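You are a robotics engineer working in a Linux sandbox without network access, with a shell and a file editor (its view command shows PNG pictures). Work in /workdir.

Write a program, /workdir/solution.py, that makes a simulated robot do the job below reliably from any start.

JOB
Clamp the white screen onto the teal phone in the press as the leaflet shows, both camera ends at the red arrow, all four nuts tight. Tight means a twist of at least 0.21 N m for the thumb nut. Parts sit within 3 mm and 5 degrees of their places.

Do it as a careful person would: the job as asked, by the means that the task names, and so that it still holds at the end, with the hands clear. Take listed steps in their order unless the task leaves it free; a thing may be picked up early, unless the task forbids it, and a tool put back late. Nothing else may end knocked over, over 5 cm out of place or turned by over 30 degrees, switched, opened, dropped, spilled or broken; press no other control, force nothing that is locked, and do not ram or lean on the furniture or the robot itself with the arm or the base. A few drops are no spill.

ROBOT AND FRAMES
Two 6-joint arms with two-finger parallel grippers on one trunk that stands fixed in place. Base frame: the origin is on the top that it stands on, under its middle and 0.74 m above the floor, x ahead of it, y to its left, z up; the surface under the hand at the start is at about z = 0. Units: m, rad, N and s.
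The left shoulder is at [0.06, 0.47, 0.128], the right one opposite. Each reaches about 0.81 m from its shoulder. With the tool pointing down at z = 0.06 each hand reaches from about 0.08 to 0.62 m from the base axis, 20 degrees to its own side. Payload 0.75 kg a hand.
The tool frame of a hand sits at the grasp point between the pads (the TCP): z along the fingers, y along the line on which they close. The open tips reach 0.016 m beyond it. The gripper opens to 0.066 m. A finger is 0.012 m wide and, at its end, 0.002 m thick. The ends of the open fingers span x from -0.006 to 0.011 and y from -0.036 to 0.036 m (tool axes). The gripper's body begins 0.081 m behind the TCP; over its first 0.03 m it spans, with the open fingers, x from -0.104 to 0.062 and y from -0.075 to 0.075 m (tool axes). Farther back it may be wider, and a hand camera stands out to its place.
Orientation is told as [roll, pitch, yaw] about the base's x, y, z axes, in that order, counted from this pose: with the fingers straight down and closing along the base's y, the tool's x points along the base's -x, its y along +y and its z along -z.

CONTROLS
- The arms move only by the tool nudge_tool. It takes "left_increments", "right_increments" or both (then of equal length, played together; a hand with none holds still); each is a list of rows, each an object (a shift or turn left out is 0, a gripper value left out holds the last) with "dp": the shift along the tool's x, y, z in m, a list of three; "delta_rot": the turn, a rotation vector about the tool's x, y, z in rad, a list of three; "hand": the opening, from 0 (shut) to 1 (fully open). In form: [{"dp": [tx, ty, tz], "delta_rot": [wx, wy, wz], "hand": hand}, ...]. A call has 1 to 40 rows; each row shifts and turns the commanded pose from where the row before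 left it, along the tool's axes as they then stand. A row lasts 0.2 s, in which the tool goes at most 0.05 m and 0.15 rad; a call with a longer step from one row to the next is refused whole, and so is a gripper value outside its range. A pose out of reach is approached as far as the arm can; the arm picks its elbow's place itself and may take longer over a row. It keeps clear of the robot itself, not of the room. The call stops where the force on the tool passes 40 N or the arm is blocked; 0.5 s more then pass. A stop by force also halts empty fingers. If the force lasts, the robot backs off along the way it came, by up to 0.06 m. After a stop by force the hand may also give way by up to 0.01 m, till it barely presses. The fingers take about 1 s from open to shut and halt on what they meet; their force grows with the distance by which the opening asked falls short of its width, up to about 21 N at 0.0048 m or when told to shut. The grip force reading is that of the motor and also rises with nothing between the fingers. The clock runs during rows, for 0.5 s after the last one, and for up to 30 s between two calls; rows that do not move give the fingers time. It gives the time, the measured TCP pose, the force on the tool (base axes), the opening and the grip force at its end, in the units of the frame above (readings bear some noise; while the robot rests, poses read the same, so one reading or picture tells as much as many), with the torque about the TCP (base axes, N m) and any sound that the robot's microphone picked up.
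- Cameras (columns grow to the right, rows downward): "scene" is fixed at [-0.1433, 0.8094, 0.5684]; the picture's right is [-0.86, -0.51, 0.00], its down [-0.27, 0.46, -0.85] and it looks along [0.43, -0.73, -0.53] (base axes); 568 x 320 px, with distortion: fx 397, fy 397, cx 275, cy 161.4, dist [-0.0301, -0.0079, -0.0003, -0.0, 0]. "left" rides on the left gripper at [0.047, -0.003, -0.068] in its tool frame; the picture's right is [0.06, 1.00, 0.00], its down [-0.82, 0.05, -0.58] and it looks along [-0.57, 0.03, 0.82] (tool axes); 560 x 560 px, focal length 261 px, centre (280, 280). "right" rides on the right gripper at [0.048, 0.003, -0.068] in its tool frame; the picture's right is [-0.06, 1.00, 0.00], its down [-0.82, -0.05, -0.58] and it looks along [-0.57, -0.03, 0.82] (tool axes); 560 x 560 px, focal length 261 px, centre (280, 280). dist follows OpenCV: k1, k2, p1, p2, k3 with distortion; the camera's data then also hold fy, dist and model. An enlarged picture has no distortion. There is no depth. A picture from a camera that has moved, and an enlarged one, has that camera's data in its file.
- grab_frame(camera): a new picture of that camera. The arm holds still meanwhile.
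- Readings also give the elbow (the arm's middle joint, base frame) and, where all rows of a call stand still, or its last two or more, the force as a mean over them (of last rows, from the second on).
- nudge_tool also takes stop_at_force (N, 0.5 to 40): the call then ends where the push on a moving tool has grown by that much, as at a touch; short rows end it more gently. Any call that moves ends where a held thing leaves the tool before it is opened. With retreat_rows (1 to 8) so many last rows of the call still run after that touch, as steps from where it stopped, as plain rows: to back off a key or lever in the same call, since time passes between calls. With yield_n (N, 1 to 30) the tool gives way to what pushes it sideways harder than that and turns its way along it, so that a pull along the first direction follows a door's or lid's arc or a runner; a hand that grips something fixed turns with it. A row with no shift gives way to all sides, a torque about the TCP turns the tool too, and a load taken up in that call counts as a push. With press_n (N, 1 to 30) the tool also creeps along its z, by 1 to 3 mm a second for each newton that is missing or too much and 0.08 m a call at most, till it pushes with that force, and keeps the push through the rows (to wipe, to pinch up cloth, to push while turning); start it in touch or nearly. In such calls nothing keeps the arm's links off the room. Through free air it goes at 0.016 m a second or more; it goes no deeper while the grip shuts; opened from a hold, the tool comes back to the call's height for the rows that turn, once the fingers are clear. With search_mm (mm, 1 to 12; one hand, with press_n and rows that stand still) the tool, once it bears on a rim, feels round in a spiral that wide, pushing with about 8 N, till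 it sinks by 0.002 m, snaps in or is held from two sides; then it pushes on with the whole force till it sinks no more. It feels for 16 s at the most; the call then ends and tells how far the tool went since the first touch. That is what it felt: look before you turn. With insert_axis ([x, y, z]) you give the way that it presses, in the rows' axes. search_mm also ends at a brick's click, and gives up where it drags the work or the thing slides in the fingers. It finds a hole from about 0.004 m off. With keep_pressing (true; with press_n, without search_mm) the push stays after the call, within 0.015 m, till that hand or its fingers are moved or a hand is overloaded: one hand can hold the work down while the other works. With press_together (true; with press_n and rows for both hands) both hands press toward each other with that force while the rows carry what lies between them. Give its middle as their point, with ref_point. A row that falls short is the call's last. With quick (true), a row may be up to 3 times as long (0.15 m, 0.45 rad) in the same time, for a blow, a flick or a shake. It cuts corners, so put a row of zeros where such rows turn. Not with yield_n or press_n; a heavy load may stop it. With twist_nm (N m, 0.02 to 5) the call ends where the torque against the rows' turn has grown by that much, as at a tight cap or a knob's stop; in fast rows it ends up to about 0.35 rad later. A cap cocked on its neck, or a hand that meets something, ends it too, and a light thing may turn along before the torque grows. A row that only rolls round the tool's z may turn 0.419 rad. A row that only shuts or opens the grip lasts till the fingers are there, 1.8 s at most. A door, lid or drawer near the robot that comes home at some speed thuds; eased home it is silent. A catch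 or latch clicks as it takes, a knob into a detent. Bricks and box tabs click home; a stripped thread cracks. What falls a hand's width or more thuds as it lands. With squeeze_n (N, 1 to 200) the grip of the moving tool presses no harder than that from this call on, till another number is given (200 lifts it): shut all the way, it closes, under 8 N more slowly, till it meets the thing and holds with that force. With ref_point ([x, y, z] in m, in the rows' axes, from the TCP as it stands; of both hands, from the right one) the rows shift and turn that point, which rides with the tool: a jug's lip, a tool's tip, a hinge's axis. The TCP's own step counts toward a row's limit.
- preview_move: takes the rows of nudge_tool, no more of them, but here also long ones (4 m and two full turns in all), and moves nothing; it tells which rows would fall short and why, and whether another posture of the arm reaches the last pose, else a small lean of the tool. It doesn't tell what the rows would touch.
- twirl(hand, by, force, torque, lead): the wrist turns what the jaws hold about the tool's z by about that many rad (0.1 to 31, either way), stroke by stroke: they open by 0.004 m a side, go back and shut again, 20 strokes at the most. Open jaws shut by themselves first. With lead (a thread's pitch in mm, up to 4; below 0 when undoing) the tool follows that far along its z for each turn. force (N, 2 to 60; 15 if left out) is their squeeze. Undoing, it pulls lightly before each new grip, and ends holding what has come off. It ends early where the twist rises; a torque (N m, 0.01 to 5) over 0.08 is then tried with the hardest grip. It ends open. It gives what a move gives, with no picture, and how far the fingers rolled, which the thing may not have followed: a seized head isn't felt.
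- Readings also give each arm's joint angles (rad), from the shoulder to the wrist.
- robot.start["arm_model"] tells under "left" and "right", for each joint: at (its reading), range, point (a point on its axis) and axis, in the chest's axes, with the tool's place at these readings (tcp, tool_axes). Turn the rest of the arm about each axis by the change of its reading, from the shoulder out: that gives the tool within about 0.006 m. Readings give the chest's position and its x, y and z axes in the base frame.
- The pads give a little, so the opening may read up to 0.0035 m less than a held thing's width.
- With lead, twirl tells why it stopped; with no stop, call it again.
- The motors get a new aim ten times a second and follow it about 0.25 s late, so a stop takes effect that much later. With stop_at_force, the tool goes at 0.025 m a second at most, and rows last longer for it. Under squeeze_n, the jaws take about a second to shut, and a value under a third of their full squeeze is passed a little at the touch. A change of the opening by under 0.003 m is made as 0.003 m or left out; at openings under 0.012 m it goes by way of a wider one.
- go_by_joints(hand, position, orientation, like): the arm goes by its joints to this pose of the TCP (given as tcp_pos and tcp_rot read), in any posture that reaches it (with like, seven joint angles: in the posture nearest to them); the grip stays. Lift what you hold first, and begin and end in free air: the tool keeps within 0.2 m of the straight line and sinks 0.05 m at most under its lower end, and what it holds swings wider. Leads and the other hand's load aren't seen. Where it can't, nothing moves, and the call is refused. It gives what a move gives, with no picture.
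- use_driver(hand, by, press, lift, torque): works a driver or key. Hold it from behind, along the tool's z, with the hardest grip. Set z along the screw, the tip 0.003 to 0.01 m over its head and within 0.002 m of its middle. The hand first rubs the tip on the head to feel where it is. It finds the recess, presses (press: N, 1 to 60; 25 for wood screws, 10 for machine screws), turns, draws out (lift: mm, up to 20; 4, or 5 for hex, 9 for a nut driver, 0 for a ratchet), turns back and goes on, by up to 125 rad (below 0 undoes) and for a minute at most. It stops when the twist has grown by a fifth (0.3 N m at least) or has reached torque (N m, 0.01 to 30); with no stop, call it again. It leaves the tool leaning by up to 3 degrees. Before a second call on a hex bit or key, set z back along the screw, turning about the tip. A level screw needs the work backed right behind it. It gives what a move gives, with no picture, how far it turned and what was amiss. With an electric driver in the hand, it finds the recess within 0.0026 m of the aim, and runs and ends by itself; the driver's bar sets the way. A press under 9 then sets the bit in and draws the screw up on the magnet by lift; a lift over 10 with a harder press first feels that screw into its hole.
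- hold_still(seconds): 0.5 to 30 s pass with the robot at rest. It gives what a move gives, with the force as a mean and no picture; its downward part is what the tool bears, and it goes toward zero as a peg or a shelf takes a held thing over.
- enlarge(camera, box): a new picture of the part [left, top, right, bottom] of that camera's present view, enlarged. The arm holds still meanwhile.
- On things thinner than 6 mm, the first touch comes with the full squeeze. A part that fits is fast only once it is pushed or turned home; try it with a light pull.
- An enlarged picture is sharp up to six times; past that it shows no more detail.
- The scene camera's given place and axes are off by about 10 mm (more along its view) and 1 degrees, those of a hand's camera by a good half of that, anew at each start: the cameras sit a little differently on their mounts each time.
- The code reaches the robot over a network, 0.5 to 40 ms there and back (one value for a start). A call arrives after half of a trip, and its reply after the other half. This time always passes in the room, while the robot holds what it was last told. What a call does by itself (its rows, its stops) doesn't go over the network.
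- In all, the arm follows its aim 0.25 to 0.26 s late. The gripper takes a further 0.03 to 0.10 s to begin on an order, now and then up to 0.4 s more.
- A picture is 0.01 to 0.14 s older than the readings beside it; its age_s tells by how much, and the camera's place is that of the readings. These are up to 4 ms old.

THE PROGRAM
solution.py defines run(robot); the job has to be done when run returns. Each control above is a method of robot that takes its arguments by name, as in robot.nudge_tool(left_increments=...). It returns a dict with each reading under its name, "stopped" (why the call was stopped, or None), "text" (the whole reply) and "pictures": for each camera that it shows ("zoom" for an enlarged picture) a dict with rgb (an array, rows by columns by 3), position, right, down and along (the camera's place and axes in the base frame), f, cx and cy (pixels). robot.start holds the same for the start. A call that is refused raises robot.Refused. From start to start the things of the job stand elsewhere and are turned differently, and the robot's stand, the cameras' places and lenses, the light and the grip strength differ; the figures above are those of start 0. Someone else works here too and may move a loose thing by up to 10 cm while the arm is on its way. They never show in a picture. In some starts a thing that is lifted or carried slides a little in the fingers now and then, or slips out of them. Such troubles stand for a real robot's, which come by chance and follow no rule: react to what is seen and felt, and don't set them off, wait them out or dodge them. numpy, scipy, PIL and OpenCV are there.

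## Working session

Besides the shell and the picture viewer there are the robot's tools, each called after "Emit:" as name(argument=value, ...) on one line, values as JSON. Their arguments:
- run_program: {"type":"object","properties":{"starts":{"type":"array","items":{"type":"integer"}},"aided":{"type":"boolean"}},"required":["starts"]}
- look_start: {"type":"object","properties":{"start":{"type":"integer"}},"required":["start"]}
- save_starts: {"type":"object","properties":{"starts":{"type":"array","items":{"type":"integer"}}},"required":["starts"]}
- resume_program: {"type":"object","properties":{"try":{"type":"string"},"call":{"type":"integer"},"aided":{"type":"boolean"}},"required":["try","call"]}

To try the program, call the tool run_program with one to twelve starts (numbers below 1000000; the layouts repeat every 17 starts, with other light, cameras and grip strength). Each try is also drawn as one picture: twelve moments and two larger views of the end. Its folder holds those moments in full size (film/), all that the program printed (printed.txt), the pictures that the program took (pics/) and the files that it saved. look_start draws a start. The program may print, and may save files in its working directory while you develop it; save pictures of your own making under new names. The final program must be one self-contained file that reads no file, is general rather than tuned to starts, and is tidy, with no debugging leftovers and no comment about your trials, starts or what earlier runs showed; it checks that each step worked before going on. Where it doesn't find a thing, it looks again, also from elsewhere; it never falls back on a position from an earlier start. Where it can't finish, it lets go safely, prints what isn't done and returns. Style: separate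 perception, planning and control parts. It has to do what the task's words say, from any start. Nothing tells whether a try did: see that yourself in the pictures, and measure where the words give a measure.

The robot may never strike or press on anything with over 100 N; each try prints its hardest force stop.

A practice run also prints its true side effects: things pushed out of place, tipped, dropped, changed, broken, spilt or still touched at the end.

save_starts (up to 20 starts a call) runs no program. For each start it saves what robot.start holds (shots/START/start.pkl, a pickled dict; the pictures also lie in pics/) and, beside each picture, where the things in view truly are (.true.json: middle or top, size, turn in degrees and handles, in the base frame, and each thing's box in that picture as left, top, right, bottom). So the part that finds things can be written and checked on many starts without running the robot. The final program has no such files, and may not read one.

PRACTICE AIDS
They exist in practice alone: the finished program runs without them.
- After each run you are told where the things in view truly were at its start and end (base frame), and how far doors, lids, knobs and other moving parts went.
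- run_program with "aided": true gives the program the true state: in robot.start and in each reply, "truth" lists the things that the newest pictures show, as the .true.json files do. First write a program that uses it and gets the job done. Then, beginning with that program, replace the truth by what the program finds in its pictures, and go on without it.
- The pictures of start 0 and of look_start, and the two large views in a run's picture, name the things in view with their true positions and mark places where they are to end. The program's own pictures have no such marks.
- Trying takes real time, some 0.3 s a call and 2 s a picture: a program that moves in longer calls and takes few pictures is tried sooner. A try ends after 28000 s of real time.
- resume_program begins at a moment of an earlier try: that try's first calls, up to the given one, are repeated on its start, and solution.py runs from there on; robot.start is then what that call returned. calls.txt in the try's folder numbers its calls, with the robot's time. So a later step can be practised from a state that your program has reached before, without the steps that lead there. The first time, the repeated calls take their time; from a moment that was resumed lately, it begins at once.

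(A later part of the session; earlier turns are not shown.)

```bash
cd /workdir; cat src/e_planning.py
```

```text
# ======================================================================================
# Planning
# ======================================================================================

WIDE_OPEN, NUT_OPEN, STUD_OPEN = 66.0, 40.0, 30.0
EASY_REACH, HARD_REACH = 562, 573
EASY_SHIFT, MOST_SHIFT, MOST_TURN = 41, 46, 0.38
TRAVEL_HEIGHT = 72.0
TILTS = np.radians([0, 6, -6, 12, -12, 18, -18, 24, -24, 30, -30])
STEEPEST_TILTS = np.radians([43, -37])


@dataclass
class Grip:
    """How a kind is held.

    `spots` are the places between the pads with the way the hand faces, `tips` the height of
    the fingertips over the thing's bottom, `spare` how much wider than the thing the fingers
    open, and `entry` how far over its seat it first meets what guides it in. `pushes` are the
    places on its top where a fingertip can push it home. The `weight` is in newtons.
    """
    width: float
    spots: list
    tips: float
    spare: float
    squeeze: float
    entry: float
    pushes: np.ndarray
    weight: float = 0.0


def flat_grip(kind):
    walls = BASE_TOP - POCKET_DEPTH + BLOCK_HEIGHT
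    pushes = [(60, 0), (-60, 0), (0, 27), (0, -27)] if kind is BEZEL else grid((-42, 42), (-18, 18))
    return Grip(58, [(0, 0, 0), (0, 0, np.pi)], -5.0, 8, 12, walls - seats_of(kind)[0][2, 3],
                np.array(pushes))


GRIPS = {
    BLOCK: Grip(24, [(8, 0, 0), (8, 0, np.pi), (0, 8, np.pi / 2), (0, 8, -np.pi / 2)],
                11.0, 14, 200, POCKET_DEPTH, np.array([(9, 9), (9, -8), (-8, 9)])),
    SLEEVE: Grip(17.9, [(0, 0, k * TURN / 12) for k in range(12)], 10.0, 16, 200,
                 STUD_TOP - BASE_TOP, np.zeros((1, 2))),
    NUT: Grip(27, [(0, 0, (k + 0.5) * TURN / 12) for k in range(12)], 3.5, 14, 200,
              STUD_TOP - NUT_SEAT, np.zeros((1, 2))),
    PLATE: Grip(20.5, [(0, 0, 0), (0, 0, np.pi)], 18.5, 20, 200, STUD_TOP - PLATE_SEAT,
                grid((-62, 62), (-42, 42)), 6.0),
    **{kind: flat_grip(kind) for kind in FLATS},
}


def grasps(kind, tilt, ahead=PAD_CENTRE):
    """The tool's poses in a thing's frame that hold it with this tilt, `ahead` of the axis."""
    grip = GRIPS[kind]
    contact = (ahead, 0, FINGER_TIP - min(kind.height - grip.tips, 14) / 2)
    for x, y, facing in grip.spots:
        axes = tool_axes(facing, tilt)
        height = grip.tips - tips_of(pose(rotation=axes))
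        yield pose((*((x, y) - (axes @ contact)[:2]), height), axes)


def tipped_grasps(part, tilt):
    """The tool's poses in a tipped part's frame that hold it deep and level."""
    kind, place = part.kind, part.place
    if abs(place[2, 2]) < 0.66:
        facings = np.arctan2(place[1, 2], place[0, 2]) + np.arange(4) * TURN / 4
    else:
        facings = [yaw_of(place) + facing for _, _, facing in GRIPS[kind].spots]
    heart = transform(place, (0, 0, NUT_HEIGHT - 5) if kind is NUT else kind.middle)
    contact = (PAD_CENTRE, 0, FINGER_TIP - (8.5 if kind is BLOCK else 4))
    for facing in facings:
        axes = tool_axes(facing, tilt)
        tool = pose(heart - axes @ contact, axes)
        yield inv(place) @ raised(tool, max(0, kind.bottom(place) + 2 - tips_of(tool)))


def breadth(kind, hold):
    """How wide a thing is between the fingers when it has this pose in the tool's frame."""
    return np.ptp(transform(hold, kind.shape.corners)[:, 1]) if kind in SMALL else GRIPS[kind].width


def tips_of(tool):
    """The height of the lowest fingertip's corner."""
    return transform(tool, finger_corners(0, 1))[:, 2].min()


def rise_over(kind, place):
    """How far over a pose a thing travels; the higher, the more its weight makes the arm sag."""
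    return max(TRAVEL_HEIGHT + 2.5 * GRIPS[kind].weight - kind.bottom(place), 25)


def footed(kind, place, grasp):
    """The tool's pose on a thing, raised so that the fingertips clear what the thing lies on."""
    tool = place @ grasp
    return raised(tool, max(0, kind.bottom(place) + 2 - tips_of(tool)))


def turns_of(kind, place):
    """All poses in which a thing looks as it does at `place`."""
    count = round(TURN / kind.period) if kind.period else 12
    return [place @ level_pose(0, 0, 0, k * TURN / count) for k in range(count)]


def dragged(press, stud, way):
    """Where the press slides when one of its studs is drawn a short way over the table."""
    arm, friction_radius = press[:2, :2] @ stud[:2], 95.0
    turn = (arm[0] * way[1] - arm[1] * way[0]) / (friction_radius ** 2 + arm @ arm)
    shift = way - turn * np.array([-arm[1], arm[0]])
    return level_pose(*press[:2, 3] + shift, 0, yaw_of(press) + turn)


@contextmanager
def supposing(part, place):
    """Lets the plans made meanwhile take a part to lie at this pose."""
    before, part.place = part.place, place
    yield
    part.place = before


def box_points(x0, x1, half_y, z0, z1):
    return np.array(list(itertools.product(np.linspace(x0, x1, 4), np.linspace(-half_y, half_y, 5),
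                                           np.linspace(z0, z1, 3))))


def finger_points():
    """Points all over the hull of one shut finger."""
    sections = finger_corners(0, 1).reshape(3, 4, 3)[:, [0, 1, 3, 2]]
    points = []
    for back in (0, 3, 6, 10, 14, 19, 24, 30, 38, 48, 60, 75):
        share = np.interp(back, (0, 38, 75), (0, 1, 2))
        k = min(int(share), 1)
        ring = sections[k] + (share - k) * (sections[k + 1] - sections[k])
        for start, end in zip(ring, np.roll(ring, 1, 0)):
            points += list(np.linspace(start, end, int(norm(end - start) / 6) + 2)[:-1])
    return np.array(points)


FINGER_POINTS = finger_points()
BODY_POINTS = np.vstack([box_points(-35, 35, 75, -130, -81), box_points(-104, -30, 30, -111, -81),
                         box_points(-130, -30, 30, -165, -105), box_points(30, 62, 24, -111, -58),
                         box_points(-40, 40, 40, -230, -130)])
BODY_MARGIN = 8.0


@dataclass
class Transfer:
    """One arm takes a part with `grasp`, the tool's pose in the part, to the pose `goal`.

    With `seat` given, that is the goal in the press's frame; otherwise it lies on the table.
    """
    cost: float
    side: str
    part: Part
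    grasp: np.ndarray
    goal: np.ndarray
    seat: np.ndarray = None


class Planner:
    """Chooses arms, grasps and ways that are within reach and clear of everything known."""

    def __init__(self, world):
        self.world, self.calibration = world, world.calibration
        self.failures = []

    def clearance(self, tool, gap, without=(), carried=None):
        """The least distance of the hand, and of what it carries, from the things around."""
        finger = FINGER_POINTS + (0, gap / 2, 0)
        points = [finger, finger * (1, -1, 1), BODY_POINTS]
        margins = [np.zeros(2 * len(finger)), np.full(len(BODY_POINTS), BODY_MARGIN)]
        if carried:
            points.append(transform(carried.hold, carried.kind.outline))
            margins.append(np.zeros(len(carried.kind.outline)))
        points, margins = transform(tool, np.vstack(points)), np.concatenate(margins)
        least = 30.0
        for kind, place in self.world.things(without):
            local = transform(inv(place), points)
            near = ((norm(local[:, :2], axis=1) < kind.radius + 30)
                    & (local[:, 2] < kind.height + 30))
            if near.any():
                least = min(least, (kind.shape.distance(local[near]) - margins[near]).min())
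        return least

    def strain(self, side, tool):
        """How awkward a pose is for an arm; infinite when it cannot be had."""
        q = self.calibration.joints(side, tool)
        if q is None or (q < Linkage.LOW + 0.1).any() or (q > Linkage.HIGH - 0.1).any():
            return np.inf
        bend = q[2] - Linkage.ELBOW_BEND
        if bend < 0.25 or q[4] < 0.3:
            return np.inf
        return 14 * max(0, 0.9 - bend) ** 2 + 0.04 * q[5] ** 2 + max(0, abs(q[5]) - 2.5)

    def descent_cost(self, side, tool, rise, gap, without):
        """The cost of coming straight down to a pose from `rise` above it."""
        cost = max(self.strain(side, raised(tool, height)) for height in (0, rise))
        if cost == np.inf:
            return cost
        room = self.clearance(tool, gap, without)
        if room < 1.0 or self.clearance(raised(tool, rise), WIDE_OPEN, without) < 1.0:
            return np.inf
        body = transform(tool, BODY_POINTS)
        if body[:, 2].min() < BODY_MARGIN or tips_of(tool) < abs(tool[2, 1]) * gap / 2 - 2:
            return np.inf
        from_stand = STAND.shape.distance(body).min()
        repeats = sum(norm(to_twist(inv(tool) @ failed) * (1, 1, 1, 100, 100, 100)) < 15
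                      for other, failed in self.failures if other == side)
        crowding = 0.25 * max(0, 4.5 - room) ** 2 + max(0, 35 - from_stand) ** 2 / 80
        return cost + crowding + 1.5 * repeats

    def push(self, point, without):
        """The arm and tool pose that best set the shut fingertips on a point, or None."""
        options = []
        for side, tilt, k in itertools.product(SHOULDERS, TILTS[:7], range(8)):
            axes = tool_axes(k * TURN / 8, tilt)
            tool = pose(point - axes @ (PAD_CENTRE, 0, FINGER_TIP), axes)
            cost = self.descent_cost(side, tool, 45, 0, without) + 10 * tilt ** 2
            options.append((cost, side, tool))
        cost, side, tool = min(options, key=lambda option: option[0])
        return (side, tool) if cost < np.inf else None

    def transfer(self, parts, goals, tilts=TILTS):
        """The best way to bring any of these parts to any of these poses, or None."""
        kind = parts[0].kind
        grip, best, known = GRIPS[kind], None, {}
        ahead = 1.2 if kind is NUT else PAD_CENTRE

        def cost_at(side, place, grasp, gap, without):
            tool = footed(kind, place, grasp)
            key = side, (tool.round(2) + 0.0).tobytes()
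            if key not in known:
                known[key] = self.descent_cost(side, tool, rise_over(kind, place), gap, without)
            return known[key] * (1 + grip.weight / 4)

        for tilt in tilts:
            leaning = 6 * tilt ** 2
            if best and best.cost < leaning:
                break
            for side, grasp in itertools.product(SHOULDERS, grasps(kind, tilt, ahead)):
                take, part = min(((cost_at(side, p.place, grasp, grip.width + grip.spare, [p]), p)
                                  for p in parts), key=lambda entry: entry[0])
                if take == np.inf:
                    continue
                for goal in (turn for goal in goals for turn in turns_of(kind, goal)):
                    cost = leaning + take + cost_at(side, goal, grasp, grip.width + 6, [part])
                    if cost < (best.cost if best else np.inf):
                        best = Transfer(cost, side, part, grasp, goal)
        return best

    def fitting(self, parts, seats):
        """The next transfer toward a seat, or None; what has fallen goes first."""
        for part in parts:
            if part.fallen():
                plan = self.righting(part) if part.tipped() else self.seating([part], seats)
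                if plan:
                    return plan
        parts = [part for part in parts if not part.fallen()]
        return self.seating(parts, seats) if parts else None

    def seating(self, parts, seats):
        """A transfer straight to a seat, or to a handier place on the table; or None."""
        press = self.calibration.press()
        goals = [press @ seat for seat in seats]
        tilts = TILTS[:1] if parts[0].kind is NUT else TILTS
        direct = self.transfer(parts, goals, tilts)
        if direct is None or direct.cost > 1.6:
            inner_first = sorted(parts, key=lambda part: abs(part.place[1, 3]))
            moves = (self.hand_over(part, goals, tilts) for part in inner_first)
            by_table = next(filter(None, moves), None)
            if by_table and (direct is None or by_table.cost + 1.5 < direct.cost):
                return by_table
        if direct:
            direct.seat = inv(press) @ direct.goal
        return direct

    def tippings(self, part, tilts):
        """Transfers, best first, that take a tipped part with the first tilt of a pair and set it
        down with the second, which turns it toward upright if the two differ."""
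        kind, place, options = part.kind, part.place, []
        spots = {side: np.vstack([self.free_spots(part, (x, share * shoulder[1]), 45)[:1]
                                  for x, share in ((200, 0.1), (220, 0.4), (260, 0.8), (320, 0.7))])
                 for side, shoulder in SHOULDERS.items()}
        for side, (first, last) in itertools.product(SHOULDERS, tilts):
            for grasp in tipped_grasps(part, first):
                turned, width = tool_axes(0, last) @ grasp[:3, :3].T, breadth(kind, inv(grasp))
                take = self.descent_cost(side, place @ grasp, rise_over(kind, place),
                                         width + GRIPS[kind].spare, [part])
                if take == np.inf or first != last and turned[2, 2] < min(place[2, 2] + 0.6, 0.9):
                    continue
                for spot, k in itertools.product(spots[side], range(6)):
                    goal = kind.set_at(np.r_[spot, 0], rot_z(k * TURN / 6) @ turned)
                    put = self.descent_cost(side, goal @ grasp, rise_over(kind, goal), width + 7,
                                            [part])
                    inward = 1 - goal[:2, 2] @ unit(spot - SHOULDERS[side][:2])
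                    if put < np.inf:
                        cost = take + put + inward + abs(first)
                        options.append(Transfer(cost, side, part, grasp, goal))
        return sorted(options, key=lambda option: option.cost)

    def righting(self, part):
        """A transfer that turns a tipped part a quarter toward upright, or else one to a place
        where that can be done; or None."""
        steep = STEEPEST_TILTS, STEEPEST_TILTS[::-1]
        direct = next(iter(self.tippings(part, steep)), None)
        if direct is None or direct.cost > 5:
            for move in self.tippings(part, [(tilt, tilt) for tilt in TILTS])[:90:3]:
                with supposing(part, part.kind.set_at(part.kind.foot(move.goal),
                                                      at_rest(part.kind, move.goal[:3, :3]))):
                    if not part.tipped() or any(way.cost < 4 for way in self.tippings(part, steep)):
                        return move
        return direct

    def turning(self, side, place):
        """The tool's pose on a nut with the last joint at zero, and the range in which that joint
        can turn there; None if this arm cannot work the nut."""
        tool = levelled(place) @ next(grasps(NUT, 0, 0))
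        q = self.calibration.joints(side, tool)
        if q is None:
            return None
        tool = tool @ level_pose(0, 0, 0, -q[5])
        if self.strain(side, raised(tool, rise_over(NUT, place))) == np.inf:
            return None
        angles, without = np.linspace(-2.62, 2.62, 21), [BASE, *self.world.parts]
        free = [self.clearance(tool @ level_pose(0, 0, 0, angle), NUT_OPEN, without) > 2
                for angle in angles]
        runs = [list(run) for clear, run in itertools.groupby(range(21), free.__getitem__) if clear]
        longest = max(runs, key=len, default=[])
        return (tool, angles[longest[0]], angles[longest[-1]]) if len(longest) > 6 else None

    def turner(self, place):
        """The arm that works a nut at this pose best, or None."""
        able = [side for side in SHOULDERS if self.turning(side, place)]
        return min(able, key=lambda side: norm(place[:2, 3] - SHOULDERS[side][:2]), default=None)

    def stretch(self, press, home):
        """How far the arms have to reach for the farthest stud of the press at this pose, with
        tolls where that is hard and where the press is shifted or turned far from `home`."""
        studs, away = transform(press, np.c_[STUD * CORNERS, np.zeros(4)]), inv(home) @ press
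        reach = np.min([norm((studs - self.calibration.shoulder(side))[:, :2], axis=1)
                        for side in SHOULDERS], axis=0).max()
        shift, turn = norm(away[:2, 3]), abs(yaw_of(away))
        beyond = reach - HARD_REACH, shift - EASY_SHIFT, shift - MOST_SHIFT, turn - MOST_TURN
        return reach + np.maximum(beyond, 0) @ (2, 1.5, 20, 2000)

    def room_round_press(self, press):
        """How far the press at this pose would be from the other things."""
        outlines = np.vstack([transform(inv(press) @ place, kind.outline)
                              for kind, place in self.world.things([BASE])])
        return BASE.shape.distance(outlines * (1, 1, 0)).min()

    def stud_grasp(self, places, stud):
        """The arm and the grasp in the press's frame that hold a stud at these poses, or None.

        It is best drawn by the face of a pad, and across the arm rather than along it.
        """
        options = []
        for side, tilt, k in itertools.product(SHOULDERS, TILTS[::2] * -1, range(12)):
            axes = tool_axes(k * TURN / 12, tilt)
            grasp = pose(stud - axes @ (PAD_CENTRE, 0, FINGER_TIP - 7), axes)
            cost = sum(self.descent_cost(side, place @ grasp, 45, STUD_OPEN, [BASE])
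                       for place in places)
            first, last = places[0] @ grasp, places[-1] @ grasp
            way, outward = (last - first)[:3, 3], (first[:3, 3] - SHOULDERS[side]) / 450
            cost += (abs(way @ first[:3, 0]) + abs(way @ outward) * norm(outward) ** 3) / norm(way)
            options.append((cost + 6 * tilt ** 2, side, grasp))
        cost, side, grasp = min(options, key=lambda option: option[0])
        return (side, grasp) if cost < 12 else None

    def drag(self, home):
        """How to drag the bare press by a stud so that all its studs come within easy reach.

        Returns the arm, its grasp and the poses that the press passes through, or None if
        nothing is to be gained.
        """
        press, options = self.calibration.press(), []
        present = self.stretch(press, home)
        if present < EASY_REACH:
            return None
        for corner, way in itertools.product(CORNERS, circle(4, 48)):
            stud, places = np.r_[STUD * corner, BASE_TOP + 14], [press]
            for _ in range(20):
                places = [*places, dragged(places[-1], stud, way)]
                cost = max(self.stretch(places[-1], home), EASY_REACH - 16) + 0.3 * len(places)
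                if cost < present - 2:
                    options.append((cost, stud, places))
        needed = min(15, self.room_round_press(press) - 2)
        for _, stud, places in sorted(options, key=lambda option: option[0]):
            if all(self.room_round_press(place) > needed for place in places[::-3]):
                choice = self.stud_grasp((press, places[-1]), stud)
                if choice:
                    return *choice, places
        return None

    def free_spots(self, part, near, room=22):
        """Places on the table with this much room all round a part, nearest first."""
        spots = grid(range(120, 500, 20), range(-420, 421, 20))
        spots = spots[np.argsort(norm(spots - near, axis=1))]
        points = np.c_[spots, np.ones(len(spots))]
        rooms = np.min([
            kind.shape.distance(transform(inv(raised(place, -kind.bottom(place))), points))
            for kind, place in self.world.things([part])], axis=0)
        return spots[rooms > part.kind.radius + room]

    def resting_place(self, side, part, tool):
        """Where an arm can set down the part it holds: where it lay before, or in a free place."""
        kind = part.kind
        rotation = at_rest(kind, (tool @ part.hold)[:3, :3])
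        spots = self.free_spots(part, 0.7 * tool[:2, 3] + 0.3 * np.array(SHOULDERS[side][:2]))
        goals = [kind.set_at(np.r_[spot, 0], rotation) for spot in spots[:60:3]]
        if not part.fallen():
            goals.insert(0, levelled(part.place, kind.rest))
        for goal in goals:
            if self.descent_cost(side, footed(kind, goal, inv(part.hold)), rise_over(kind, goal),
                                 breadth(kind, part.hold) + 7, ()) < 3:
                return goal
        return None

    def hand_over(self, part, goals, tilts):
        """A transfer to a spot on the table from which an arm reaches a goal well."""
        yaws, best = np.arange(4) * TURN / 8 if part.kind not in (NUT, SLEEVE) else (0,), None
        for near in ((200, 0), (200, -70), (200, 70), (300, -260), (300, 260)):
            for spot, yaw in itertools.product(self.free_spots(part, near)[:1], yaws):
                first = self.transfer([part], [level_pose(*spot, 0, yaw)])
                if first is None or best and first.cost > best.cost:
                    continue
                with supposing(part, first.goal):
                    second = self.transfer([part], goals, tilts)
                if second and (best is None or first.cost + second.cost < best.cost):
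                    first.cost += second.cost
                    best = first
            if best and best.cost < 0.6:
                break
        return best

    def route(self, side, start, end, gap):
        """Joint angles along a clear way from one posture to another, or None."""
        linkage = self.calibration.linkages[side]

        def leg(a, b):
            heights = [linkage.forward(q)[2, 3] for q in (a, b)]
            travel = max(abs(b - a).max() / 0.09, abs(b - a)[0] / 0.06, 1)
            path = []
            for share in np.linspace(0, 1, int(np.ceil(travel)) + 1)[1:]:
                q = a + share * (b - a)
                tool = linkage.forward(q)
                sag = np.interp(share, (0, 1), heights) - tool[2, 3]
                level = linkage.inverse(raised(tool, sag)) if sag > 0 else None
                path.append(q if level is None else level)
            return path

        def lifted(q, height):
            tool = linkage.forward(q)
            inward = np.r_[linkage.shoulder[:2] - tool[:2, 3], 0] / 600
            for pull in range(0, 200, 20):
                higher = linkage.inverse(shifted(raised(tool, height), pull * inward))
                if higher is not None and higher[2] > 0.55:
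                    return higher
            return q

        def room(q):
            return self.clearance(self.calibration.tool(side, q), gap, (), self.world.carried())

        needed = min(8.0, room(start) - 1, room(end) - 1)
        turn = np.clip((start[0] + end[0]) / 2, -1, 1)
        drawn_in = pose(linkage.shoulder + rot_z(turn) @ (260, 0, 90), tool_axes(turn))
        inner = linkage.inverse(drawn_in)
        for stops in ([], *([lifted(start, h), lifted(end, h)] for h in (35, 90)),
                      [lifted(start, 50), inner, lifted(end, 50)]):
            stops = [start, *stops, end]
            path = [q for a, b in zip(stops, stops[1:]) for q in leg(a, b)]
            if all(room(q) >= needed for q in path):
                return path
        return None

    def viewpoint(self, side, target, distance, swing=0.0, tilt=0.0):
        """Joint angles at which the camera sees a point below its fingertips, or None.

        The hand faces away from its shoulder, but for `swing`.
        """
        away = np.subtract(target, SHOULDERS[side])
        eye = self.calibration.mount(side)[:3, 3]
        for more, ahead in itertools.product((0, 0.2, 0.4), (0.22, 0.4)):
            axes = tool_axes(np.arctan2(away[1], away[0]) + swing, tilt + more)
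            sight_line = distance * np.array([-np.sin(ahead), 0, np.cos(ahead)])
            tool = pose(target - axes @ (eye + sight_line), axes)
            if self.strain(side, tool) < np.inf and self.clearance(tool, WIDE_OPEN) > 15:
                return self.calibration.joints(side, tool)
        return None

    def outlook(self, side, bearing, radius, height, tilt):
        """Joint angles with the tool at a bearing toward the other arm, in degrees like `tilt`."""
        turn = np.radians(bearing if side == "right" else -bearing)
        spot = (*SHOULDERS[side][:2], height) + rot_z(turn) @ (radius, 0, 0)
        tool = pose(spot, tool_axes(turn, np.radians(tilt)))
        return self.calibration.linkages[side].inverse(tool)
```

```bash
cd /workdir; cat src/f_control.py; sed -n 1,330p src/g_job.py
```

```text
# ======================================================================================
# Control
# ======================================================================================

def tool_reading(reply, side):
    turn = Rotation.from_euler("xyz", reply[side + "_tcp_rot"]).as_matrix()
    return pose(1000 * np.array(reply[side + "_tcp_pos"]), turn @ FINGERS_DOWN)


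def camera_reading(picture):
    left, _, right = np.linalg.svd(np.c_[picture["right"], picture["down"], picture["along"]])
    return pose(1000 * np.array(picture["position"]), left @ right)


class Stopped(Trouble):
    """A move ended early."""


class Arm:
    """Moves one arm to true poses in spite of the friction in its soft joints.

    A joint comes to rest short of its aim by its friction band, so each is aimed that much
    beyond its goal, and higher by what it gives under the `load`. The robot takes only steps from
    its last aim, which it does not report; `aim` is the estimate of that, with the variance
    `doubt` for each joint.
    """

    BANDS = np.array([0.003, 0.007, 0.008, 0.003, 0.004, 0.005])
    BANDS_PER_TORQUE = np.array([0.0015, 0, 0, 0])
    GIVE_PER_TORQUE = np.array([0.0042, 0.006, 0.015, 0.015])

    def __init__(self, robot, side, calibration):
        self.robot, self.side, self.calibration = robot, side, calibration
        self.linkage = calibration.linkages[side]
        self.reply = self.q = self.gap = self.aim = self.doubt = None
        self.load = 0.0
        self.read(robot.start)
        self.take_aim_as_reached()

    def read(self, reply):
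        self.reply = reply
        self.q = self.linkage.inverse(tool_reading(reply, self.side))
        self.gap = 1000 * reply[self.side + "_finger_gap"]

    def take_aim_as_reached(self):
        self.aim, self.doubt = self.linkage.forward(self.q), np.full(6, 0.01 ** 2)

    def tool(self):
        return self.calibration.tool(self.side, self.q)

    def lead(self):
        return self.linkage.inverse(self.aim) - self.q

    def joints(self, tool):
        q = self.calibration.joints(self.side, tool)
        if q is None:
            raise Trouble(f"a pose is out of the {self.side} arm's reach")
        return q

    def send(self, rows, **options):
        for first in range(0, len(rows), 40):
            try:
                self.read(self.robot.nudge_tool(
                    **{self.side + "_increments": rows[first:first + 40]}, **options))
                short = "out of reach" in self.reply["text"] and "the arm fell short"
                reason = self.reply["stopped"] or short
            except self.robot.Refused as refusal:
                reason = f"a move was refused: {refusal}"
            if reason:
                self.take_aim_as_reached()
                raise Stopped(reason)

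    def rows_to(self, q):
        """The rows that take the aim straight to these joint angles."""
        aim = self.linkage.forward(q)
        shift, turn = aim[:3, 3] - self.aim[:3, 3], to_twist(inv(self.aim) @ aim)[3:]
        count = int(np.ceil(max(norm(shift) / 48, norm(turn) / 0.145, 1)))
        axes = [self.aim[:3, :3] @ cv2.Rodrigues(turn * k / count)[0] for k in range(count)]
        self.aim = aim
        return [{"dp": (shift @ axis / count / 1000).tolist(), "delta_rot": (turn / count).tolist()}
                for axis in axes]

    def friction(self, q):
        """The middle and the half width of the range of leads in which each joint stays put."""
        loaded = self.linkage.gravity_torques(q, (0, 0, 0, self.load))
        total = loaded + self.linkage.gravity_torques(q)
        return (np.r_[0, -self.GIVE_PER_TORQUE * loaded, 0],
                self.BANDS + np.r_[0, self.BANDS_PER_TORQUE * abs(total), 0])

    def lead_for(self, path):
        """The lead that brings the joints to the last of these angles, and which of them move."""
        middle, bands = self.friction(path[-1])
        ways = path[-1] - np.array([*path[::-1], self.q])
        heading = np.array([way[np.argmax(abs(way) > 2 * band) or -1]
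                            for way, band in zip(ways.T, bands)])
        moving = abs(heading) > 0.001
        return np.where(moving, middle + bands * np.sign(heading),
                        self.lead().clip(middle - bands, middle + bands)), moving

    def follow(self, path, gap=None, touching=False, **options):
        """Passes through these joint angles and comes to rest at the last.

        In free air the slack is taken up first, so that all joints set off together.
        """
        start, (lead, moving) = self.q, self.lead_for(path)
        leads = [self.lead_for(path[:k + 1])[0] for k in range(len(path))]
        aims = list(np.add(path, leads))
        if not touching and abs(leads[0] - self.lead()).max() > 0.012:
            aims.insert(0, start + leads[0])
        rows = [row for q in aims for row in self.rows_to(q)] + [{}]
        if gap is not None:
            rows[0]["hand"] = gap / WIDE_OPEN
        self.send(rows, **options)
        if not touching:
            middle, bands = self.friction(self.q)
            slid = moving & (abs(self.q - start) > 0.004)
            travel = norm((path[-1] - start) * (1, 2, 2, 1, 1, 1))
            self.doubt += (0.0015 * travel + 0.001) ** 2
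            gain = np.where(slid, self.doubt / (self.doubt + (0.0012 + 0.2 * bands) ** 2), 0)
            likely = np.clip(self.lead() - gain * (self.lead() - lead),
                             middle - 1.8 * bands, middle + 1.8 * bands)
            self.aim = self.linkage.forward(self.q + likely)
            self.doubt *= 1 - gain

    def glide(self, tool, step=12.0, **options):
        """Goes straight to a pose, by about `step` for each row."""
        start = self.tool()
        shift, turn = (tool - start)[:3, 3], to_twist(inv(start) @ tool)[3:]
        count = int(np.ceil(max(norm(shift) / step, norm(turn) / 0.1, 1)))
        tools = [shifted(start @ from_twist(np.r_[0, 0, 0, share * turn]), share * shift)
                 for share in np.linspace(0, 1, count + 1)[1:]]
        self.follow([self.joints(between) for between in tools], **options)

    def approach(self, tool, tolerance):
        """Comes down to a pose from above, anew while it ends farther off to a side than that."""
        for attempt in range(4):
            if attempt or norm((self.tool() - tool)[:3, 3] / (4, 4, 14)) > 1:
                self.glide(raised(tool, 8))
            self.glide(tool, 4.0)
            if norm((self.tool() - tool)[:2, 3]) < tolerance * (1 + attempt / 5):
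                return

    def haul(self, tools):
        """Takes the hand through these poses against a load, aiming farther ahead while it lags."""
        ahead = np.zeros(3)
        for tool in (*tools, *[tools[-1]] * 12):
            self.follow([self.joints(shifted(tool, ahead))], touching=True)
            lag = (tool - self.tool())[:3, 3]
            if tool is tools[-1] and norm(lag[:2]) < 2:
                return
            ahead += lag * min(0.5, 4 / norm(lag))

    def roll(self, angle, pitch=0.0, **options):
        """Turns the last joint alone, and follows a thread of this pitch along its axis."""
        angle = np.clip(self.q[5] + angle, -2.95, 2.95) - self.q[5]
        count, sink = int(abs(angle) / 0.4) + 1, pitch * angle / TURN
        self.aim = self.aim @ level_pose(0, 0, sink, angle)
        row = {"dp": [0, 0, sink / count / 1000], "delta_rot": [0, 0, angle / count]}
        self.send([row] * count + [{}], **options)

    def twist(self):
        """The torque with which the last joint turns the hand on, in N m."""
        return -tool_reading(self.reply, self.side)[:3, 2] @ self.reply[self.side + "_ft_torque"]

    def lift(self, height, step=12.0, **options):
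        """Goes straight up by that much, or as far as the arm reaches."""
        for share in (1, 0.8, 0.6, 0.4):
            tool = raised(self.tool(), share * height)
            q = self.calibration.joints(self.side, tool)
            if q is not None and q[2] > Linkage.ELBOW_BEND + 0.2:
                return self.glide(tool, step, **options)
        raise Trouble(f"the {self.side} arm cannot lift its hand")

    def feel_in(self, width, force):
        """Feels in a spiral for the opening under what the hand holds; True if it sank in."""
        down = (self.tool()[:3, :3].T @ (0, 0, -1)).tolist()
        try:
            self.send([{}] * 3, press_n=force, search_mm=width, insert_axis=down)
        except Stopped as stop:
            return "sank" in str(stop)
        self.take_aim_as_reached()
        return False

    def relax(self):
        """Takes the strain out of the joints, so that the hand stops leaning on what it holds."""
        self.send(self.rows_to(self.q) + [{}])

    def set_gap(self, gap, **options):
        self.send([{"hand": float(np.clip(gap / WIDE_OPEN, 0, 1))}, {}], **options)

    def picture(self, box=None):
        """A view from the hand's camera at rest, enlarged to a box of pixels if one is given."""
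        self.send([{}])
        if box is None:
            picture = self.robot.grab_frame(camera=self.side)["pictures"][self.side]
        else:
            picture = self.robot.enlarge(camera=self.side, box=box)["pictures"]["zoom"]
        return View(picture, self.side, self.q, self.gap)


# ======================================================================================
# The job
# ======================================================================================

LEAFLET_ORDER = (BLOCK, *FLATS, SLEEVE, PLATE, NUT)
OUTLOOKS = ((15, 360, 250, -5), (50, 380, 250, 0), (78, 330, 250, -10), (70, 160, 220, -20),
            (10, 160, 220, -20))
# Readings of the wrist's twist, which hold up to 0.07 N m of the joint's own friction.
SNUG, TIGHT, TIGHT_AIM = 0.18, 0.31, 0.40
SLIPPING = 24.3
PARKED = (-5, 250, 220, 0)
PRESS_VIEWS = ((230, 0.0, 0.0), (210, 1.3, 0.0), (210, 2.4, 0.1), (250, 0.0, 0.4),
               (210, -1.3, 0.0), (210, -2.4, 0.1), (190, 0.5, 0.2))
SEARCH_VIEWS = ((230, 0.0, 0.0), (210, 1.8, 0.0), (210, -1.8, 0.0))


class Job:
    def __init__(self, robot):
        start = robot.start
        self.lenses = {side: start["pictures"][side] for side in SHOULDERS}
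        self.calibration = Calibration(
            {side: Linkage(shoulder) for side, shoulder in SHOULDERS.items()},
            {side: inv(tool_reading(start, side)) @ camera_reading(lens)
             for side, lens in self.lenses.items()})
        self.world = World(self.calibration)
        self.planner = Planner(self.world)
        self.arms = {side: Arm(robot, side, self.calibration) for side in SHOULDERS}
        self.parked = set()
        self.arm = self.arms["left"]
        self.snug, self.tight = set(), set()
        self.unchecked = None

    # ---- Getting about and looking ----------------------------------------------------

    def use(self, side):
        """Makes this arm the working one, and takes the other out of its way."""
        for other in self.arms:
            if other != side:
                self.park(other)
        self.arm = self.arms[side]
        self.parked.discard(side)
        return self.arm

    def park(self, side):
        if side not in self.parked:
            self.arm = self.arms[side]
            self.travel(self.planner.outlook(side, *PARKED))
            self.parked.add(side)

    def travel(self, q, gap=None):
        arm = self.arm
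        path = self.planner.route(arm.side, arm.q, q, max(arm.gap, gap or 0))
        if path is None:
            raise Trouble(f"the {arm.side} arm has no clear way")
        arm.follow(path, gap=gap)

    def look(self, points=None):
        """A view, enlarged about these points of the base frame if any are given."""
        arm, box = self.arm, None
        if points is not None:
            lens = self.lenses[arm.side]
            seen = transform(inv(arm.tool() @ self.calibration.mount(arm.side)), points)
            pixels = seen[:, :2] / seen[:, 2:].clip(10) * lens["f"] + (lens["cx"], lens["cy"])
            full = lens["rgb"].shape[0]
            size = int(max(np.ptp(pixels, axis=0).max() + 40, full / 4))
            if size < 0.85 * full:
                corner = (pixels.min(0) + pixels.max(0) - size) / 2
                left, top = corner.clip(0, full - size).astype(int).tolist()
                box = [left, top, left + size, top + size]
        return self.world.prepare(arm.picture(box))

    def views_of(self, target, viewpoints=PRESS_VIEWS):
        """Takes the working arm round a point, and yields a view from each side it can get to."""
        arm, planner = self.arm, self.planner
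        for viewpoint in viewpoints:
            q = planner.viewpoint(arm.side, target, *viewpoint)
            path = None if q is None else planner.route(arm.side, arm.q, q, WIDE_OPEN)
            if path:
                arm.follow(path, gap=WIDE_OPEN)
                yield self.look()

    def views_of_press(self):
        return self.views_of(transform(self.calibration.press(), BASE.middle))

    def look_over_table(self, swing):
        """Views of the whole table from both hands, whose outlooks are swung by `swing` degrees."""
        world, views = self.world, []
        for side in self.arms:
            arm, own = self.use(side), []
            for bearing, *outlook in OUTLOOKS:
                self.travel(self.planner.outlook(side, bearing + swing, *outlook))
                own.append(arm.picture())
            world.table_colours[side] = table_colour_of(
                own, [self.calibration.camera(view) for view in own])
            for view in own[:3]:
                world.learn_mount(view)
            views += [world.prepare(view) for view in own]
        return views

    def survey(self):
        """Calibrates both arms against the press, and maps the table."""
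        world, views = self.world, []
        for swing in (0, -16, -8):
            fresh = self.look_over_table(swing)
            views += fresh
            if world.has_press or world.find_press(fresh):
                for view in [view for view in fresh if world.sight_press(view) is None]:
                    world.sight_press(view)
                world.find_arrow(views)
                if world.find_leaflet(views):
                    break
        if not world.has_press:
            raise Trouble("the press is not to be seen")
        for side in reversed(self.arms):
            self.use(side)
            for view in self.views_of_press():
                world.sight_press(view)
                views.append(view)
        if not world.find_arrow(views):
            raise Trouble("the press's red arrow is not to be seen")
        world.find_leaflet(views)
        world.find_mat(views)
        for kind in (PLATE, *FLATS, *SMALL):
            world.scan(views, kind)

    def close_look(self, part):
        """Measures how a loose part lies in an enlarged view; False if it is not there."""
        around = transform(part.place, part.kind.outline)
        if part.fallen():
            around = np.r_[around - 8, around + 8]
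        return self.world.examine(self.look(around), part)

    def take_stock(self, view, kind):
        """Brings a kind and all small things up to date; what is new gets a close look."""
        world, known = self.world, list(self.world.parts)
        for other in filter(world.free_seats, dict.fromkeys((kind, *SMALL))):
            world.scan([view], other)
        new = [part for part in world.parts if part not in known]
        world.parts = [part for part in world.parts if part in known]
        for part in new:
            note("NEW", part.kind.name, part.place[:3, 3])
            if self.close_look(part) and (not part.fallen() or world.missing(part.kind)):
                world.parts.append(part)

    def find_fallen(self, view, kind):
        """Looks closer wherever a view suggests a fallen thing, and takes in the first found."""
        for place in self.world.suspects(view, kind):
            part = Part(kind, place)
            note("suspect", kind.name, place[:3, 3])
            if self.close_look(part) and self.world.adopt(part):
                if part.seat is not None and kind is not NUT:
                    self.unchecked = part
                return

    def search(self, kind):
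        """Looks all over the table for a thing, first where such lay and under the hand."""
        near = self.arm.tool()[:2, 3]
        spots = grid((60, 220, 380, 540), range(-560, 561, 160))
        spots = [*(part.place[:2, 3] for part in self.world.forgotten if part.kind is kind), near,
                 *spots[np.argsort(norm(spots - near, axis=1))]]
        self.world.forgotten = []
        for viewpoint, spot in [*itertools.product(SEARCH_VIEWS[:1], spots[:5]),
                                *itertools.product(SEARCH_VIEWS[1:], spots[:1]),
                                *itertools.product(SEARCH_VIEWS[:1], spots[5:]),
                                *itertools.product(SEARCH_VIEWS[1:2], spots[1:])]:
            self.use("left" if spot[1] > 0 else "right")
            for view in self.views_of(np.r_[spot, 0], [viewpoint]):
                note("search", kind.name, spot)
                self.take_stock(view, kind)
                if self.world.missing(kind):
                    self.find_fallen(view, kind)
            if not self.world.missing(kind):
                return
        raise Trouble(f"a {kind.name} is nowhere to be seen")

    def check_press(self):
        """Finds the press again after work that may have shifted it."""
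        self.calibration.loosen_press(2, 0.012)
        for k, view in enumerate(self.views_of_press()):
            before = self.calibration.press()  # DEV
            if self.world.sight_press(view) is not None:
                note("check press", error(self.calibration.press(), before), truth("base"))
                return
            self.calibration.loosen_press(5 * 1.6 ** k, 0.04 * 1.2 ** k)
        raise Trouble("the press is no longer to be seen")

    def drag_press(self, side, grasp, places):
        """Takes the bare press by a stud and draws it through these poses."""
        arm = self.use(side)
        self.travel(arm.joints(raised(places[0] @ grasp, 45)), STUD_OPEN)
        arm.glide(self.press_from_here() @ grasp, 6.0)
        arm.set_gap(0, squeeze_n=200)
        with suppress(Stopped):
            arm.haul([place @ grasp for place in places[1:]])
        arm.relax()
        arm.set_gap(STUD_OPEN)
        self.calibration.loosen_press(4, 0.07, min(
            places, key=lambda place: norm((place @ grasp - arm.tool())[:2, 3])))
        arm.lift(45)
        self.check_press()

    def draw_in_press(self):
        """Slides the press a little toward the arms while one of its studs is hard to reach."""
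        home = self.calibration.press()
        for _ in range(4):
            plan = self.planner.drag(home)
            note("stretch", self.planner.stretch(self.calibration.press(), home), error(self.calibration.press(), home), plan and (plan[0], len(plan[2])))
            if plan is None:
                return
            try:
                self.drag_press(*plan)
            except Trouble as trouble:
                self.recover(trouble)
                self.check_press()

    # ---- Taking and putting -----------------------------------------------------------

    def take(self, plan):
        """Picks the plan's part up; False if it turned out to lie elsewhere."""
        arm, world, part = self.arm, self.world, plan.part
        kind, grip, planned = part.kind, GRIPS[part.kind], part.place
        opening = breadth(kind, inv(plan.grasp)) + grip.spare

        def as_planned():
            change = to_twist(inv(planned) @ part.place)
            note("change", change[:3], np.degrees(change[3:]))
            room = self.planner.clearance(footed(kind, part.place, plan.grasp), opening, [part])
            return (part in world.parts and room > 0
                    and norm(change[:3]) < 12 and norm(change[3:]) < 0.3)

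        rise = rise_over(kind, part.place)
        self.travel(arm.joints(raised(part.place @ plan.grasp, rise)), WIDE_OPEN)
        self.take_stock(self.look(), kind)
        if part.fallen() and not self.close_look(part):
            world.parts.remove(part)
        if not as_planned():
            return False
        top = transform(part.place, kind.shape.corners)[:, 2].max()
        ready = min(top - tips_of(part.place @ plan.grasp) + 10, rise)
        arm.glide(raised(part.place @ plan.grasp, ready))
        if not self.close_look(part):
            world.parts.remove(part)
        if not as_planned():
            arm.lift(rise - ready + 10)
            return False
        target = part.place @ plan.grasp
        arm.set_gap(opening)
        if norm((arm.tool() - target)[:2, 3]) > 2.0:
            arm.glide(raised(target, ready - 5))
        for _ in range(3):
            arm.glide(target, 6.0)
            miss = (inv(target) @ arm.tool())[:3, 3]
            if -2.2 < miss[2] < 2.5 and (kind is not NUT or abs(miss[0]) < 1.2):
                break
        note("take", kind.name, "at", part.place[:3, 3], "err", error(arm.tool(), target))
        hold = inv(arm.tool()) @ part.place
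        arm.set_gap(0, squeeze_n=grip.squeeze)
        if not self.grips(kind, hold):
            raise Trouble(f"the fingers did not close on the {kind.name}")
        hold[1, 3] = inv(plan.grasp)[1, 3]
        part.hold, arm.load = hold, grip.weight
        arm.lift(rise)
        self.check_hold()
        return True

    def grips(self, kind, hold=None):
        """Whether the fingers stand as far apart as they should on a thing."""
        widths = [GRIPS[kind].width] + ([] if hold is None else [breadth(kind, hold)])
        return min(widths) - 5 < self.arm.gap < max(widths) + 2.5

    def check_hold(self):
        """Measures how the carried part sits in the fingers."""
        part = self.world.carried()
        before = part.hold  # DEV
        around = transform(self.arm.tool() @ part.hold, part.kind.outline)
        if not self.grips(part.kind, part.hold) or not any(
                self.world.sight_held(self.look(points)) for points in (around, None)):
            raise Trouble(f"the {part.kind.name} is not as it should be in the fingers")
        note("hold", error(part.hold, before), "gap", self.arm.gap, "SLID" if norm((part.hold - before)[:3, 3]) > 2 else "")

    def release(self):
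        part = self.world.carried()
        self.arm.load = 0.0
        self.arm.relax()
        self.arm.set_gap(breadth(part.kind, part.hold) + 7)
        part.hold = None

    def put_down(self, goal):
        """Sets the carried part down on the table."""
        arm, part = self.arm, self.world.carried()
        kind, rise = part.kind, rise_over(part.kind, goal)
        self.travel(arm.joints(raised(goal @ inv(part.hold), rise)))
        with suppress(Trouble):
            self.check_hold()
        target = goal @ inv(part.hold)
        arm.glide(raised(target, 12))
        arm.glide(raised(target, -1), 4.0, touching=True)
        place = arm.tool() @ part.hold
        part.place = kind.set_at(np.r_[kind.foot(place)[:2], kind.bottom(goal)],
                                 at_rest(kind, place[:3, :3]))
        note("put down", kind.foot(part.place), part.place[2, :3], error(arm.tool(), target))
        self.release()
        arm.lift(rise)

    # ---- Fitting ----------------------------------------------------------------------

    def press_from_here(self):
        """The press's pose as the hand's camera has it, or as last measured if it is hidden."""
        view = self.look()
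        press = self.world.sight_press(view)
        note("press", press is not None and error(press, self.calibration.press()))
        if press is None and not self.world.hides_press(view):
            raise Trouble("the press is not where it was")
        return self.calibration.press() if press is None else press

    def stud_from_here(self, seat):
        """The press's pose as the hand's camera has the stud under a seat, or else all of it."""
        whole = self.world.sight_press(self.look())
        place = (self.calibration.press() if whole is None else whole) @ seat
        press = self.world.sight_stud(self.look(transform(place, NUT.outline)), seat)
        note("stud", press is not None and error(press @ seat, place), whole is not None)
        if press is None and whole is None:
            raise Trouble("the press is not where it was")
        return whole if press is None else press

    def check_fit(self, seat):
        """Makes sure that the carried part can go into its seat as it is held."""
        part = self.world.carried()
```

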